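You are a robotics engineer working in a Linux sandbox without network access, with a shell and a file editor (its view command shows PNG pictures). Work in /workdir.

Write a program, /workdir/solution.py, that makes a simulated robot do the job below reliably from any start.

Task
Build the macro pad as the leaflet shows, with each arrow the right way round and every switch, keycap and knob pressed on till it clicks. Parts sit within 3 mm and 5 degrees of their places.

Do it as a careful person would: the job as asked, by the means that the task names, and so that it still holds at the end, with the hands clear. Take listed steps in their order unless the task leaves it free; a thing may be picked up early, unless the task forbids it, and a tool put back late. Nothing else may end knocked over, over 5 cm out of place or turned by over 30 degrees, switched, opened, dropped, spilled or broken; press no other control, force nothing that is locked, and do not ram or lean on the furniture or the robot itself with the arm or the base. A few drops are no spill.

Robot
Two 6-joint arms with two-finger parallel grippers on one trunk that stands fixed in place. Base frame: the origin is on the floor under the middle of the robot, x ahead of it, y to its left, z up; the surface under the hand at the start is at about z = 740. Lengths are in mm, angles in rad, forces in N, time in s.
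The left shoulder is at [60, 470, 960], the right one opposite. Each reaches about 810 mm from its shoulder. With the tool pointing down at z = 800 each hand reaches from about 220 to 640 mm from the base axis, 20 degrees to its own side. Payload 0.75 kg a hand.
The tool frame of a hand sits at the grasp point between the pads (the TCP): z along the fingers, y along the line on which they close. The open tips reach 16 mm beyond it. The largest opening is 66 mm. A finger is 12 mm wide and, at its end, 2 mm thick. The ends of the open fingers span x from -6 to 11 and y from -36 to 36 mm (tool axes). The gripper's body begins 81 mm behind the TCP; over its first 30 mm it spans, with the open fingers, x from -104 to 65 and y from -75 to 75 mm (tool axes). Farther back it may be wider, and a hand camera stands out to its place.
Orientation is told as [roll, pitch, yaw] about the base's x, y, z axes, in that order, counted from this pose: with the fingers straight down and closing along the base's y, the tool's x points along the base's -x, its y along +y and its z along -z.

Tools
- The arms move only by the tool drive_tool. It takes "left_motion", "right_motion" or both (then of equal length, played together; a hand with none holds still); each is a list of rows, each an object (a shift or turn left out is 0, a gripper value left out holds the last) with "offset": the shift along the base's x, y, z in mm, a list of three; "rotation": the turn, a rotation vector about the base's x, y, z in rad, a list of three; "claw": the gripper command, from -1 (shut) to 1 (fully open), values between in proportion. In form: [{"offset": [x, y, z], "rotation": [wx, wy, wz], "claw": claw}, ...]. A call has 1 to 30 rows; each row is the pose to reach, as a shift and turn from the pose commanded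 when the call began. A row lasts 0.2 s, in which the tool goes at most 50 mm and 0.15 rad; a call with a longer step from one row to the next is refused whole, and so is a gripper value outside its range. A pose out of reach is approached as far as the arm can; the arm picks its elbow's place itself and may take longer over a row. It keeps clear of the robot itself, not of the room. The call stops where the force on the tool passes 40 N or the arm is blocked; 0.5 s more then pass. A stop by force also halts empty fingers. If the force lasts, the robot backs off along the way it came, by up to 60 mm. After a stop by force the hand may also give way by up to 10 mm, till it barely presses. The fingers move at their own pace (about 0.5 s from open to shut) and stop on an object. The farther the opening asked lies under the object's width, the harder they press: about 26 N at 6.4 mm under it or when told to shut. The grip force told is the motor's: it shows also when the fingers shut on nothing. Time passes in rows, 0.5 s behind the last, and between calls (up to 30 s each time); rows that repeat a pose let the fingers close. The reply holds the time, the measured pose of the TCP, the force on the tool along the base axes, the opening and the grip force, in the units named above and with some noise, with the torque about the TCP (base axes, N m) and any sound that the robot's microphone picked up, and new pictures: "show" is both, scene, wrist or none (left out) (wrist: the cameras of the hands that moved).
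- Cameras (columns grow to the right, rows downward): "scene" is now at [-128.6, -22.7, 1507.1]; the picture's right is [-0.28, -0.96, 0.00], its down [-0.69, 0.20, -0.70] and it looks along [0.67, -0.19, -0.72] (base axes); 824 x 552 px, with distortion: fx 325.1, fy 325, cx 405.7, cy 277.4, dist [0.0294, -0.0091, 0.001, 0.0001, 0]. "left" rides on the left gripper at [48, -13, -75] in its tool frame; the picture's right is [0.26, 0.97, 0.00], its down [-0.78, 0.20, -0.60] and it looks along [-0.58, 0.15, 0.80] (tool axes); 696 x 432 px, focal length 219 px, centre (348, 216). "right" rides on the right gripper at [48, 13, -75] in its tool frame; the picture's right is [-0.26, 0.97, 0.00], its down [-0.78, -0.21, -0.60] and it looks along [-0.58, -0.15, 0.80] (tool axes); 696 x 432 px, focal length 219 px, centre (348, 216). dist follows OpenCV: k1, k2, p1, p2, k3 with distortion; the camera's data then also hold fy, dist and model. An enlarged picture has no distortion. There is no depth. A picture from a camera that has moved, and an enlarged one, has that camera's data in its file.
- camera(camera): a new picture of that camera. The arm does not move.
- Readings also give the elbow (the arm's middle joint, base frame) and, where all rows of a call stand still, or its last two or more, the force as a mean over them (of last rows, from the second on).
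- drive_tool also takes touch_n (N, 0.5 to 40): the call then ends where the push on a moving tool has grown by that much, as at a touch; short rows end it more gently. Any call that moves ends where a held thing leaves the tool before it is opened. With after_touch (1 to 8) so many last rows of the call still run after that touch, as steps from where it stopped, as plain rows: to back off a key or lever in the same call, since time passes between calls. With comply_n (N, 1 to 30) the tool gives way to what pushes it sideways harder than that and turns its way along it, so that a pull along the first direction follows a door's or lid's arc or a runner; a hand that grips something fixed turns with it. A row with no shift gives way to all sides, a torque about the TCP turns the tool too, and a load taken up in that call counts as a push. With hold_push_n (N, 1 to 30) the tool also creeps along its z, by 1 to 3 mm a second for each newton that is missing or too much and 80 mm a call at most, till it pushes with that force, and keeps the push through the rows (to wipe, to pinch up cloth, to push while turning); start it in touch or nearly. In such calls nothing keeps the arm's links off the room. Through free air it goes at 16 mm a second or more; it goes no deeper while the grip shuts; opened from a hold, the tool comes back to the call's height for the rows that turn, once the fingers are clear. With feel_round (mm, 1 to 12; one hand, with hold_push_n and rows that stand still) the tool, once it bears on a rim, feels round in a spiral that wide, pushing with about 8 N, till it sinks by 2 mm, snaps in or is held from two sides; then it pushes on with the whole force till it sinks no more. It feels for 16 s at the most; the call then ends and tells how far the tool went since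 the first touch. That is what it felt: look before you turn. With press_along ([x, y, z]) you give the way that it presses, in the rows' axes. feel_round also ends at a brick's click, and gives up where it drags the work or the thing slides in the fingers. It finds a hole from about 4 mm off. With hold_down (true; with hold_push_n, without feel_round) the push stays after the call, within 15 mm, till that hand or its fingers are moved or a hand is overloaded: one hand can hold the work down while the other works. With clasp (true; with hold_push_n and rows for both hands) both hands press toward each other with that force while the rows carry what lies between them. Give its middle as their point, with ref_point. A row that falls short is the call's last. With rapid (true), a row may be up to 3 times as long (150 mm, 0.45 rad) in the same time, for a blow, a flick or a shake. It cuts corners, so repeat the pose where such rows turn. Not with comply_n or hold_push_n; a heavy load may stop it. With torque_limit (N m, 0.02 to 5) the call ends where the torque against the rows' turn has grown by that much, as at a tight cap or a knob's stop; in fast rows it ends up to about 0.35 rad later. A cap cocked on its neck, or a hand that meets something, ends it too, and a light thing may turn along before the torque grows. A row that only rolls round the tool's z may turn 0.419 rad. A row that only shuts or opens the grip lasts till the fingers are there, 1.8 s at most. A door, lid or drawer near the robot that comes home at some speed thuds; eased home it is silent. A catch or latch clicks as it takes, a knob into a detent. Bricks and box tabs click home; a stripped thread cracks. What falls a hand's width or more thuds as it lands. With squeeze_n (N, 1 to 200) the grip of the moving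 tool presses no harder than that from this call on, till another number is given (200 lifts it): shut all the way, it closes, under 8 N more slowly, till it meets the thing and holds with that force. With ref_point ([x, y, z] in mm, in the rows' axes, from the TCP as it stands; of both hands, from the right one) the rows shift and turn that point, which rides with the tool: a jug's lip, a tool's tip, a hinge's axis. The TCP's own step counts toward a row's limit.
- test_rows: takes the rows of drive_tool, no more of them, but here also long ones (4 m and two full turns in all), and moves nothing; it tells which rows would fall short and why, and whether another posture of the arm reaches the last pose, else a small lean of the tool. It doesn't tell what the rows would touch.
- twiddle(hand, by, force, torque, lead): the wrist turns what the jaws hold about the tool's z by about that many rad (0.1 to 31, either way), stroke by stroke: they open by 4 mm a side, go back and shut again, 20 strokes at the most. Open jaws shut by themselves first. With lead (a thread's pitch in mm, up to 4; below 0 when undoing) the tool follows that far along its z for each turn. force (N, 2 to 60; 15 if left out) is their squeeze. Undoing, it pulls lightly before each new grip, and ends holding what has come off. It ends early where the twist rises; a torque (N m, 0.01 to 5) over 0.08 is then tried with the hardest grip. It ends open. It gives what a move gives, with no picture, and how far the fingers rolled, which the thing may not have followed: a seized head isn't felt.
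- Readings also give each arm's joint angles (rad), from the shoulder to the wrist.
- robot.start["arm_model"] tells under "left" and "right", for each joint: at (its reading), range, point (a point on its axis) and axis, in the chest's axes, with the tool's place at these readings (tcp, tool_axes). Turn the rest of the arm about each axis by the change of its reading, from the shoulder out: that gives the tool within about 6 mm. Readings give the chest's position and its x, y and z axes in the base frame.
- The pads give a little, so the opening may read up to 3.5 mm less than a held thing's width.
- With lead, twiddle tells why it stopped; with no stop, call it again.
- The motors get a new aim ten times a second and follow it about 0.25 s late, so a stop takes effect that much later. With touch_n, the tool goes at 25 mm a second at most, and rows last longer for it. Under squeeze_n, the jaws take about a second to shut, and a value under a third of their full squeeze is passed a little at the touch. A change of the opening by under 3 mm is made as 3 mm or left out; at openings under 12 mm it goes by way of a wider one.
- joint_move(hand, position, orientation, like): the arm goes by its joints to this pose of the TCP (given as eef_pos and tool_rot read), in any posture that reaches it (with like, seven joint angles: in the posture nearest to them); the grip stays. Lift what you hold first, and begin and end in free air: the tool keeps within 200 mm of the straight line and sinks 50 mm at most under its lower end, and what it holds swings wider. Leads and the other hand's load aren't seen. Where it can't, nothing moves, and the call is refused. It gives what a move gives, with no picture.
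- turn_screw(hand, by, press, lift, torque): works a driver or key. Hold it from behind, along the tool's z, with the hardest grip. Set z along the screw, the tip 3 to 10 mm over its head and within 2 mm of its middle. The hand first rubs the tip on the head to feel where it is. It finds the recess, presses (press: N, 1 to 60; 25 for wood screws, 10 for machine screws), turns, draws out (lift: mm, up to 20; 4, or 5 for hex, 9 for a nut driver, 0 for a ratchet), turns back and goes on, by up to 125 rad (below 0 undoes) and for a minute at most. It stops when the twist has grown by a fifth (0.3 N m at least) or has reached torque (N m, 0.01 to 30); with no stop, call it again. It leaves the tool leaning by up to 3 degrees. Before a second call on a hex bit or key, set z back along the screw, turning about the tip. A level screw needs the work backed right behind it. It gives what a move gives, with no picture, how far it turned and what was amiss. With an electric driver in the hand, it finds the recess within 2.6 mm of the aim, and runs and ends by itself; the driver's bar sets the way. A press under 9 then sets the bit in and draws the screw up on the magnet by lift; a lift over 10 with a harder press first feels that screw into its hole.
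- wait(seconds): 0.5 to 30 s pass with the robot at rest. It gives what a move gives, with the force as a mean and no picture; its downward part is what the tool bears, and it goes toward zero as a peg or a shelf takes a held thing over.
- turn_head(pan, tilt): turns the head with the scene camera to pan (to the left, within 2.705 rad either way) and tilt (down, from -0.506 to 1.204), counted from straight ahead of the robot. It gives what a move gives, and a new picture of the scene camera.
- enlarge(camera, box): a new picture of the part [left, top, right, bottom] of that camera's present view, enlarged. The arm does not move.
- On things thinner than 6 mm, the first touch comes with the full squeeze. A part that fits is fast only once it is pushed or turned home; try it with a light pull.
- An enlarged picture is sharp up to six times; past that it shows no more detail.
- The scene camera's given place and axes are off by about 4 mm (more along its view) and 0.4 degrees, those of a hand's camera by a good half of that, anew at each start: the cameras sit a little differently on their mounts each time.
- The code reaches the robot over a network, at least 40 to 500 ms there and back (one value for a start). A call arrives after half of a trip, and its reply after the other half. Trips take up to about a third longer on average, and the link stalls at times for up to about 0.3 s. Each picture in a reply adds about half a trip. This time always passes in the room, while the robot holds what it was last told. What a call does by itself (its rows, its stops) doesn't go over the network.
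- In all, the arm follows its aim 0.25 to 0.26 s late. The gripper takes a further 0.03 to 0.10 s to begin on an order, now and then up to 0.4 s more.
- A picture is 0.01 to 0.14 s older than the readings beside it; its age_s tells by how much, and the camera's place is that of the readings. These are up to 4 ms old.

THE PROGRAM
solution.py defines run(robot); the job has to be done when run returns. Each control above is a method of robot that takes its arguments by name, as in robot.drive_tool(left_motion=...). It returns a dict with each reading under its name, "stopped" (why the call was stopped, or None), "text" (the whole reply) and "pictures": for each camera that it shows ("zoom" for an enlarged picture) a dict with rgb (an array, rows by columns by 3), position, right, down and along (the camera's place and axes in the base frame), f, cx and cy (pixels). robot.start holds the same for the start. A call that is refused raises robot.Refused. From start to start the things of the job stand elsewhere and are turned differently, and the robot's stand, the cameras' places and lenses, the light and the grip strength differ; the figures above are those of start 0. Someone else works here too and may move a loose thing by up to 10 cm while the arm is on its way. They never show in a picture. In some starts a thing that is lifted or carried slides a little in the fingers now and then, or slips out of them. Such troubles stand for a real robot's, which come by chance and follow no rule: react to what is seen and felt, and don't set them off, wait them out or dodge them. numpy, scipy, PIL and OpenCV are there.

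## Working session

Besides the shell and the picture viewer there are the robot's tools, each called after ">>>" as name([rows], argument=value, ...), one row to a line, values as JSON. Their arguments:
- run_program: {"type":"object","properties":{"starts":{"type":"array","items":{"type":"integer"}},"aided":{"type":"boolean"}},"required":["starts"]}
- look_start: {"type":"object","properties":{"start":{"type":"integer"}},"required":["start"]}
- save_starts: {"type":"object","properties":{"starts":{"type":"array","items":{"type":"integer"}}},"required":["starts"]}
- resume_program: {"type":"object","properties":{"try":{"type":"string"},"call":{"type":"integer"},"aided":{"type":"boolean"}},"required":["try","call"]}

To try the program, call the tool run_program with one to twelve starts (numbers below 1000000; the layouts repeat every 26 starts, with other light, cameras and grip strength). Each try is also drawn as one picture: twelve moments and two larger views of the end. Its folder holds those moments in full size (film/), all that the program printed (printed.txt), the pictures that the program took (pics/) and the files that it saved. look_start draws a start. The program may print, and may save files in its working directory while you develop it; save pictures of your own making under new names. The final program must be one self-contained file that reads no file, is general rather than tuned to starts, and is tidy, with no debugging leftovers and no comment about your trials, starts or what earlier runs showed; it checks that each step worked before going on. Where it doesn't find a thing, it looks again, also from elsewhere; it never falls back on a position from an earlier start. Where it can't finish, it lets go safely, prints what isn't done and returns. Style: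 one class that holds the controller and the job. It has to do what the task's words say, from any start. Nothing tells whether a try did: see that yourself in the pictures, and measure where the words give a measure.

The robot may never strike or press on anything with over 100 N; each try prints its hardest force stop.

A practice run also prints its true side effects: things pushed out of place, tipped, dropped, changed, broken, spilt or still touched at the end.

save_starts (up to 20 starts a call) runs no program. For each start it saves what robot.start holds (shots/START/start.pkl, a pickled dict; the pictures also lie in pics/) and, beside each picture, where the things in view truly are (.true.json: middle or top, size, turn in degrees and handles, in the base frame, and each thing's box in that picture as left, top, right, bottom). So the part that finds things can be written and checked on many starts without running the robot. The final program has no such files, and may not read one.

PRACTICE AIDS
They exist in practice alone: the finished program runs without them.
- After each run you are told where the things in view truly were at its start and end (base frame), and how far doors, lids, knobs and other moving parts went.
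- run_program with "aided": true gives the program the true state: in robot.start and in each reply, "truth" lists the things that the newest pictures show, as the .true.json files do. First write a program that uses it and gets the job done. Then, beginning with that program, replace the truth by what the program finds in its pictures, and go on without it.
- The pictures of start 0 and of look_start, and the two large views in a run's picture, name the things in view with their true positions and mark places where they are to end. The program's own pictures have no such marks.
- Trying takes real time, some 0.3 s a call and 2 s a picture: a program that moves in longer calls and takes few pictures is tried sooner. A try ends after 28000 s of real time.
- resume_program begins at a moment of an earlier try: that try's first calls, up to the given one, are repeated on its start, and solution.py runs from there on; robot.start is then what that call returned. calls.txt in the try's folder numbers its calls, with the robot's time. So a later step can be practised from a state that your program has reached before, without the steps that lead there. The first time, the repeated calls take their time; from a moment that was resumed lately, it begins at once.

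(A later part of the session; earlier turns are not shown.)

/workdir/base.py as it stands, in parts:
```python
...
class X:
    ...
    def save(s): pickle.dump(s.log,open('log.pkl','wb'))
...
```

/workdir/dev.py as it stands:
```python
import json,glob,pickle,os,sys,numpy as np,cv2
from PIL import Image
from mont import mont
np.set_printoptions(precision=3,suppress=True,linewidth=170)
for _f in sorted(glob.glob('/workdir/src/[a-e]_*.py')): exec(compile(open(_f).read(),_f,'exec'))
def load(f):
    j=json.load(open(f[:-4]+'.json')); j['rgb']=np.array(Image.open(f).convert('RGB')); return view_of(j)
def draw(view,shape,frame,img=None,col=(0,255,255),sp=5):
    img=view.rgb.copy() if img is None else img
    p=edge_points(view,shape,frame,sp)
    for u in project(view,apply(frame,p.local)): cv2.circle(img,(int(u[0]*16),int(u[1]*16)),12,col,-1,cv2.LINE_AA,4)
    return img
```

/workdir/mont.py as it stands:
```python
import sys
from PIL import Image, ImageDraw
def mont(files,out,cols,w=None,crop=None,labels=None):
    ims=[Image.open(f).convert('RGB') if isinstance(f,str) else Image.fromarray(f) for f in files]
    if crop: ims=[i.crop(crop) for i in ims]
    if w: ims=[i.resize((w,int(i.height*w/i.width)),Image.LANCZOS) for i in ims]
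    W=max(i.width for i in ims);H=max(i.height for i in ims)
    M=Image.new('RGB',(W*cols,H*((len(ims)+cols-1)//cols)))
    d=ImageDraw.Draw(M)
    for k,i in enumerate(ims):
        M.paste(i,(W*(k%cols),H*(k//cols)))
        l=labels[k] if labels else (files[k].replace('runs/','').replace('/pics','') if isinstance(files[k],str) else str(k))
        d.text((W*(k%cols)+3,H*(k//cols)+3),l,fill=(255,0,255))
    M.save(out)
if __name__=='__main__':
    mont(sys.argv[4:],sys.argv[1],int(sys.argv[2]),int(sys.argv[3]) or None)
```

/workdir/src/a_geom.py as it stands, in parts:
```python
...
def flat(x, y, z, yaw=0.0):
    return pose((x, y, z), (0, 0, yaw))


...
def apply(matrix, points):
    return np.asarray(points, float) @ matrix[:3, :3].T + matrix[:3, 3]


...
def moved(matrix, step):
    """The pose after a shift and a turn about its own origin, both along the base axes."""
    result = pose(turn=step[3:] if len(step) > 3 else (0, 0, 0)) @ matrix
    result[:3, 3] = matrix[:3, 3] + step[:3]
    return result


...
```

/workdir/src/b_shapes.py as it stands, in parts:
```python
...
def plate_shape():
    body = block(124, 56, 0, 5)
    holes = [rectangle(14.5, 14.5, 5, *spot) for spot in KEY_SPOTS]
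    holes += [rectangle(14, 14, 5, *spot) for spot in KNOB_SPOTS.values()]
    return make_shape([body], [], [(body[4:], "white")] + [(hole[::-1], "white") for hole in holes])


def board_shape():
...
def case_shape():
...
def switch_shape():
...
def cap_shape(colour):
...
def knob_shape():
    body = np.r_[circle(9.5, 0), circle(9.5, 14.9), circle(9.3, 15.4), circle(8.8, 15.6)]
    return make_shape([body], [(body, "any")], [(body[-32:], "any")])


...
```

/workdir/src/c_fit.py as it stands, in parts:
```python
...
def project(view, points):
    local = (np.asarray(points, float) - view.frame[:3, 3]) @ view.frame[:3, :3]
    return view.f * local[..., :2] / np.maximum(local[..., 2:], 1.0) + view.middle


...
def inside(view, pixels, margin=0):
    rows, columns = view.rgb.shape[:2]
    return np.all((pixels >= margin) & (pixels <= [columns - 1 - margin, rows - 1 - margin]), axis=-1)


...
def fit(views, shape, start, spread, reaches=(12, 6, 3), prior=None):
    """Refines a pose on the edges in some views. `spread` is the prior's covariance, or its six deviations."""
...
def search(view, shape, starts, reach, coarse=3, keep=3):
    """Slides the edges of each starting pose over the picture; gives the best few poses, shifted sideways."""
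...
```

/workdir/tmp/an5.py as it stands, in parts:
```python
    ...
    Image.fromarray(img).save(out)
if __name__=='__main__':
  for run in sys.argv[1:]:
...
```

View /workdir/tmp/m.png

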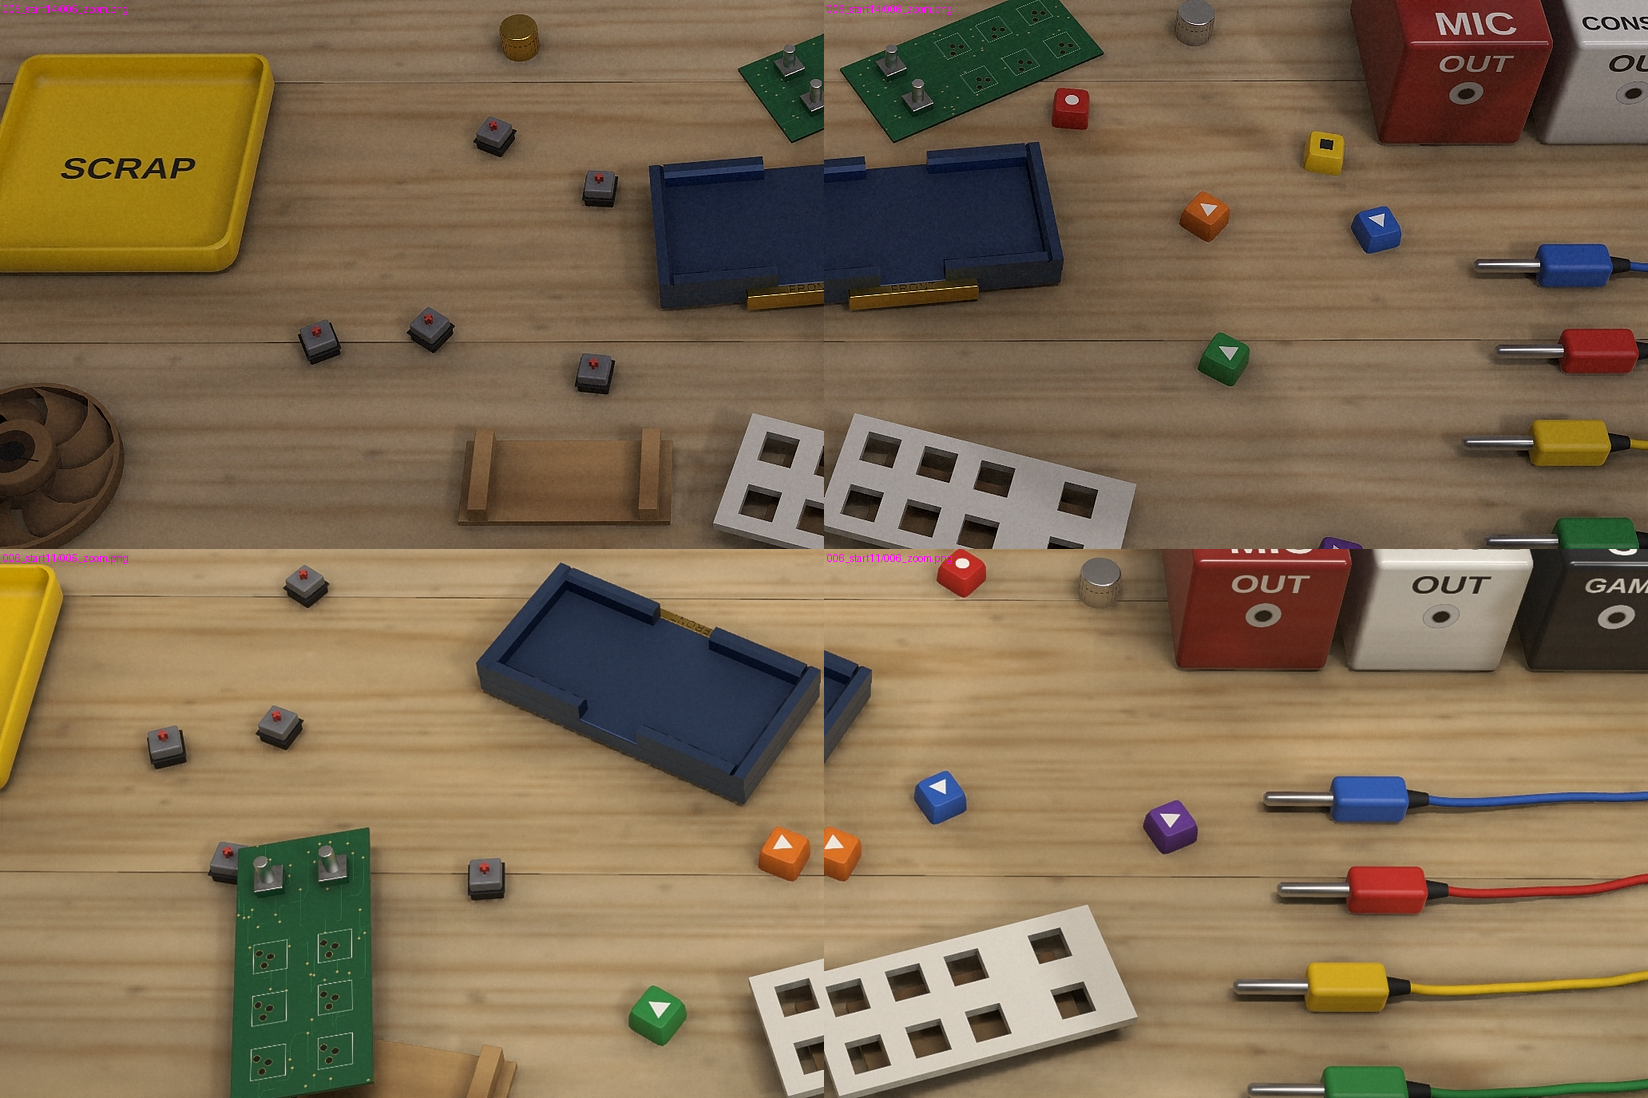

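```bash
cd /workdir && cat > tmp/scn.py <<'EOF'
import sys; sys.path.insert(0,'/workdir')
from dev import *
def runs():
    out={}
    for d in sorted(glob.glob('/workdir/runs/00[4567]_start*')):
        if os.path.exists(d+'/truth.json') and os.path.exists(d+'/pics/006_zoom.png'): out[int(d.split('start')[1])]=d
    return dict(sorted(out.items()))
def mosaic(d,f=1650):
    vs=[load(d+f'/pics/00{k}_zoom.png') for k in(4,5,6)]
    w=vs[0];s=f/w.f;H,W=(np.array(w.rgb.shape[:2])*s).astype(int)
    mid=(w.middle+.5)*s-.5;img=None
    for v in vs:
        k=f/v.f;M=np.array([[k,0,mid[0]-k*v.middle[0]],[0,k,mid[1]-k*v.middle[1]]])
        a=cv2.warpAffine(v.rgb,M,(W,H),flags=cv2.INTER_CUBIC);m=cv2.warpAffine(np.ones(v.rgb.shape[:2],np.float32),M,(W,H))>.99
        if img is None: img=a
        else: img[m]=a[m]
    return Record(rgb=img,frame=w.frame,f=f,middle=mid,cues={},screens=[])
def truth(d): return json.load(open(d+'/truth.json'))
EOF
python3 - <<'EOF'
import sys; sys.path.insert(0,'/workdir/tmp')
from scn import *
R=runs();print(list(R))
print([ (t['name'],t['centre'],t['size']) for t in truth(R[14])][17:])
for n,d in R.items():
    T=truth(d);b=[t for t in T if 'board' in t['name']][0];c=T[0];p=[t for t in T if 'plate' in t['name']][0]
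    print(n,'case',c['centre'][:2],c['yaw'],'board',b['centre'],b['yaw'],b['tilt'],b['foot_top_z'],'plate',p['centre'][:2],p['yaw'],len(T))
EOF
cat e5.py
```

```text
[2, 3, 4, 5, 6, 7, 8, 9, 10, 11, 12, 13, 14, 15, 16, 18, 19, 20, 21, 22, 23, 24, 25]
[]
2 case [535.0, 80.0] -145.0 board [349.0, 139.0, 760.0] 133.0 9 [740.0, 781.0] plate [299.0, -68.0] -94.0 16
3 case [451.0, -55.0] 2.0 board [492.0, 64.0, 765.0] 92.0 0 [755.0, 774.0] plate [327.0, -243.0] -101.0 16
4 case [519.0, 32.0] -119.0 board [322.0, 157.0, 760.0] 77.0 16 [740.0, 780.0] plate [302.0, -92.0] -101.0 16
5 case [550.0, 64.0] -84.0 board [336.0, 143.0, 757.0] -111.0 17 [740.0, 774.0] plate [304.0, -51.0] -85.0 16
6 case [474.0, 110.0] 139.0 board [333.0, 302.0, 761.0] -162.0 11 [740.0, 782.0] plate [337.0, -58.0] -90.0 16
7 case [470.0, 109.0] 170.0 board [338.0, 306.0, 749.0] 147.0 0 [740.0, 759.0] plate [328.0, 60.0] -87.0 16
8 case [509.0, 13.0] -56.0 board [336.0, 199.0, 760.0] 179.0 24 [740.0, 780.0] plate [318.0, -128.0] -112.0 16
9 case [521.0, -11.0] 76.0 board [366.0, 130.0, 762.0] -26.0 11 [740.0, 784.0] plate [330.0, -85.0] -90.0 16
10 case [460.0, 56.0] -85.0 board [586.0, 59.0, 749.0] -104.0 0 [740.0, 759.0] plate [297.0, -69.0] -96.0 16
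11 case [507.0, 66.0] 62.0 board [350.0, 201.0, 764.0] 8.0 5 [752.0, 776.0] plate [333.0, -49.0] -73.0 16
12 case [535.0, 1.0] -170.0 board [414.0, 39.0, 749.0] 91.0 0 [740.0, 759.0] plate [306.0, -40.0] -93.0 16
13 case [551.0, -79.0] 107.0 board [381.0, 76.0, 759.0] 177.0 9 [740.0, 778.0] plate [318.0, -137.0] -89.0 16
14 case [461.0, -18.0] -84.0 board [578.0, -54.0, 749.0] 119.0 0 [740.0, 759.0] plate [309.0, -46.0] -107.0 16
15 case [443.0, 32.0] 89.0 board [294.0, 167.0, 757.0] 95.0 7 [740.0, 774.0] plate [312.0, -114.0] -103.0 16
16 case [528.0, -6.0] 4.0 board [565.0, 82.0, 749.0] -177.0 0 [740.0, 759.0] plate [315.0, -53.0] -113.0 16
18 case [536.0, 97.0] 12.0 board [478.0, -96.0, 755.0] -41.0 5 [740.0, 770.0] plate [314.0, -26.0] -101.0 16
19 case [479.0, -26.0] 166.0 board [445.0, 152.0, 765.0] -106.0 14 [740.0, 790.0] plate [309.0, -83.0] -93.0 16
20 case [460.0, 88.0] -21.0 board [485.0, -91.0, 756.0] 22.0 6 [740.0, 773.0] plate [304.0, 36.0] -95.0 16
21 case [525.0, -119.0] -147.0 board [410.0, 54.0, 765.0] -93.0 0 [755.0, 774.0] plate [336.0, -205.0] -105.0 16
22 case [549.0, 18.0] 84.0 board [414.0, -40.0, 749.0] -86.0 0 [740.0, 759.0] plate [315.0, -111.0] -89.0 16
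23 case [491.0, 7.0] 156.0 board [447.0, -155.0, 749.0] 117.0 0 [740.0, 759.0] plate [316.0, -57.0] -94.0 16
24 case [528.0, 72.0] -121.0 board [333.0, 143.0, 764.0] -13.0 16 [740.0, 788.0] plate [305.0, -68.0] -79.0 16
25 case [460.0, 67.0] -80.0 board [352.0, 258.0, 759.0] -74.0 9 [740.0, 779.0] plate [324.0, 17.0] -89.0 16
def run(robot):
    s=XP(Spy(robot));L,R=s.hands
    s.cheat(robot.start['truth'])
    case,board,plate=[s.named(n)[0] for n in('case','board','plate')]
    s.travel(R,flat(270,-430,1000)@DOWNWARD)
    s.travel(L,flat(380,150,900,-.7)@DOWNWARD);print(s.find_fingers(L),L.mount[:3,3]-L.told_mount[:3,3])
    for t,yaw in((plate,-1.2),(case,0),(board,-.6)):
        s.travel(L,flat(*t.frame[:2,3],860,yaw)@DOWNWARD);s.see(L,t,25);print(np.degrees(s.errors[L.slot][:8]),s.errors[L.slot][8])
    for t,gz,z in((board,0,CASE_FLOOR),(plate,1.,CASE_FLOOR+2)):
        G=grasp_of(0,0,gz,np.pi)
        if t is plate:
            print('roll',s.angles_for(L,t.frame@G)[5],s.angles_for(L,case.frame@G)[5])
        s.travel(L,raised(s.tool(L),30),raised(t.frame@G,60),opening=66);s.say(L,'above',raised(t.frame@G,60))
        s.see(L,t)
        ok=s.settle(L,raised(t.frame@G,14),1,2);s.say(L,f'near {ok}',t.frame@G)
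        s.see(L,t)
        s.descend(L,raised(t.frame@G,-3 if t is board else 0),20);s.say(L,'down',t.frame@G)
        s.grip(L,0);s.say(L,'gripped',t.frame@G)
        hold=inverse(s.tool(L))@t.frame
        s.travel(L,raised(s.tool(L),70));s.say(L,'lifted')
        hold,_=s.held(L,t,hold);print('hold vs plan',deg(gap(inverse(G),hold)))
        goal=lambda:case.frame@flat(0,0,z)@inverse(hold)
        s.travel(L,raised(goal(),80),raised(goal(),40))
        hold,v=s.held(L,t,hold,apply(case.frame,case.shape.corners));v.screens+=placed(t.shape.solids,v.tool@hold)
        if t is plate: v.screens+=placed(board.shape.solids,case.frame@flat(0,0,CASE_FLOOR))
        s.locate(v,case,.3)
        ok=s.settle(L,raised(goal(),21 if t is plate else 14),.6,2);s.say(L,f'over {ok}',goal())
        s.checkpoint('over_'+t.name)
        q=s.angles_for(L,raised(goal(),-4))-s.angles_for(L,s.tool(L))
        s.drive(L,[L.aim+q]*3,pace=5);s.say(L,'in',goal())
        s.held(L,t,hold)
        s.grip(L,64);s.say(L,'open',goal())
        s.travel(L,raised(s.tool(L),70));s.say(L,'up')
        s.believe(t,case.frame@flat(0,0,z),[1,1,2,.03,.03,.02]);s.loosen(case,[2,2,0,0,0,.02])
        v=s.look(L,apply(case.frame,case.shape.corners));s.locate(v,t);v.screens+=placed(t.shape.solids,t.frame);s.locate(v,case,.3)
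        print('in case',deg(gap(flat(0,0,z),inverse(case.frame)@t.frame)))
        s.checkpoint('done_'+t.name)
```

```bash
cd /workdir && python3 - <<'EOF'
import sys; sys.path.insert(0,'/workdir/tmp')
from scn import *
R=runs()
def sh(t):
    n=t['name'];c=n.split()[0]
    if 'case' in n: return 'case',case_shape()
    if 'circuit' in n: return 'board',board_shape()
    if 'plate' in n: return 'plate',plate_shape()
    if 'switch' in n: return 'switch',switch_shape()
    if 'keycap' in n: return c,cap_shape(c)
    return c,knob_shape()
S={};fits={}
for n,d in R.items():
    v=mosaic(d);T=truth(d)
    lg=np.log(cv2.GaussianBlur(v.rgb.astype(np.float32),(0,0),1)+14)
    feat=np.stack([lg[...,0]-lg[...,1],lg[...,2]-lg[...,1],lg[...,1]],-1)
    g=np.array([[x,y,740] for x in range(290,620,10) for y in range(-250,250,10)]);p=project(v,g).astype(int);p=p[inside(v,p)]
    tab=np.median(feat[p[:,1],p[:,0]],0);S.setdefault('table',[]).append(np.r_[tab,0,0,0])
    pl=[t for t in T if 'plate' in t['name']][0];F=flat(*pl['centre'][:2],754,np.radians(pl['yaw']));s=plate_shape()
    st=search(v,s,[F],30);f=fit([v],s,st[0],[9,9,9,.01,.01,.02]);v.frame=moved(v.frame,F[:3,3]-f.frame[:3,3])
    fits[n]=v.frame
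    for t in T:
        k,s=sh(t);F=flat(*t['centre'][:2],t['foot_top_z'][0],np.radians(t['yaw']))
        if k=='board' and t['tilt']>0: continue
        if k=='case':F=F@flat(0,2.25,0)
        st=search(v,s,[F],10,coarse=1 if k not in('case','board','plate') else 2)
        if not st: continue
        f=fit([v],s,st[0],[3,3,.1,.001,.001,.02],(5,3))
        if f.score<.35: continue
        m=np.zeros(v.rgb.shape[:2],np.uint8);cv2.fillConvexPoly(m,cv2.convexHull(project(v,apply(f.frame,s.corners)).astype(np.int32)),1);m=cv2.erode(m,np.ones((5,5)))>0
        c=np.median(feat[m],0);S.setdefault(k,[]).append(np.r_[c,c-tab,f.score])
pickle.dump(fits,open('tmp/scn_frames.pkl','wb'))
for k,a in S.items():
    a=np.array(a);print(f'{k:7s}',len(a),'mean',a.mean(0).round(2),'sd',a.std(0).round(2))
EOF
```

```text
table   23 mean [ 0.15 -0.26  4.91  0.    0.    0.  ] sd [0.02 0.03 0.1  0.   0.   0.  ]
case    23 mean [-0.19  0.31  4.09 -0.34  0.56 -0.82  0.66] sd [0.02 0.03 0.09 0.   0.   0.02 0.03]
plate   23 mean [ 0.03 -0.04  5.24 -0.12  0.21  0.34  0.84] sd [0.02 0.03 0.09 0.   0.01 0.04 0.02]
switch  121 mean [ 0.04 -0.02  4.47 -0.1   0.24 -0.44  0.62] sd [0.03 0.03 0.11 0.02 0.02 0.06 0.04]
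red     22 mean [ 1.12 -0.13  3.99  0.98  0.12 -0.92  0.64] sd [0.03 0.03 0.1  0.02 0.01 0.03 0.04]
orange  23 mean [ 0.61 -0.82  4.67  0.46 -0.57 -0.24  0.79] sd [0.02 0.04 0.11 0.01 0.02 0.04 0.03]
yellow  23 mean [ 0.19 -1.42  4.98  0.04 -1.17  0.07  0.66] sd [0.02 0.05 0.11 0.01 0.04 0.06 0.06]
green   23 mean [-0.67 -0.59  4.83 -0.82 -0.33 -0.07  0.8 ] sd [0.03 0.04 0.11 0.02 0.01 0.05 0.05]
blue    23 mean [-0.38  0.54  4.5  -0.52  0.79 -0.4   0.55] sd [0.03 0.03 0.09 0.01 0.01 0.03 0.05]
purple  23 mean [ 0.4   0.63  4.19  0.26  0.89 -0.72  0.68] sd [0.03 0.04 0.1  0.01 0.02 0.03 0.04]
gold    23 mean [ 0.24 -0.76  4.46  0.1  -0.5  -0.45  0.74] sd [0.03 0.04 0.11 0.01 0.02 0.07 0.02]
board   9 mean [-0.6  -0.38  4.49 -0.76 -0.11 -0.41  0.61] sd [0.04 0.03 0.1  0.02 0.01 0.05 0.05]
silver  9 mean [ 0.06 -0.07  4.71 -0.08  0.18 -0.19  0.59] sd [0.02 0.03 0.09 0.01 0.02 0.06 0.04]
```

```bash
cd /workdir && cat > tmp/ort.py <<'EOF'
import sys; sys.path.insert(0,'/workdir/tmp')
from scn import *
R=runs();FR=pickle.load(open('/workdir/tmp/scn_frames.pkl','rb'))
def ortho(v,z=740,s=1.):
    X,Y=np.meshgrid(np.arange(760,220,-s),np.arange(460,-460,-s),indexing='ij')
    p=project(v,np.stack([X,Y,np.full(X.shape,z)],-1)).astype(np.float32)
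    return cv2.remap(cv2.GaussianBlur(v.rgb,(0,0),.8),p,None,cv2.INTER_LINEAR)
if __name__=='__main__':
    rows=[]
    for n in(14,11,5):
        v=mosaic(R[n]);v.frame=FR[n];o=ortho(v)
        lg=np.log(cv2.GaussianBlur(o.astype(np.float32),(0,0),1.2)+14);a=lg[...,0]-lg[...,1];b=lg[...,2]-lg[...,1]
        a0,b0=np.median(a[150:450,200:700]),np.median(b[150:450,200:700])
        d=np.stack([128+900*(a-a0),128+900*(b-b0),128+250*(lg[...,1]-np.median(lg[150:450,200:700,1]))],-1).clip(0,255).astype(np.uint8)
        e=np.repeat((128+1500*((a-a0)+.45*(b-b0))).clip(0,255).astype(np.uint8)[...,None],3,2)
        rows.append(np.hstack([o,e]))
    Image.fromarray(np.vstack(rows)).save('/workdir/tmp/m.png')
EOF
python3 tmp/ort.py
```

```text
(no output)
```

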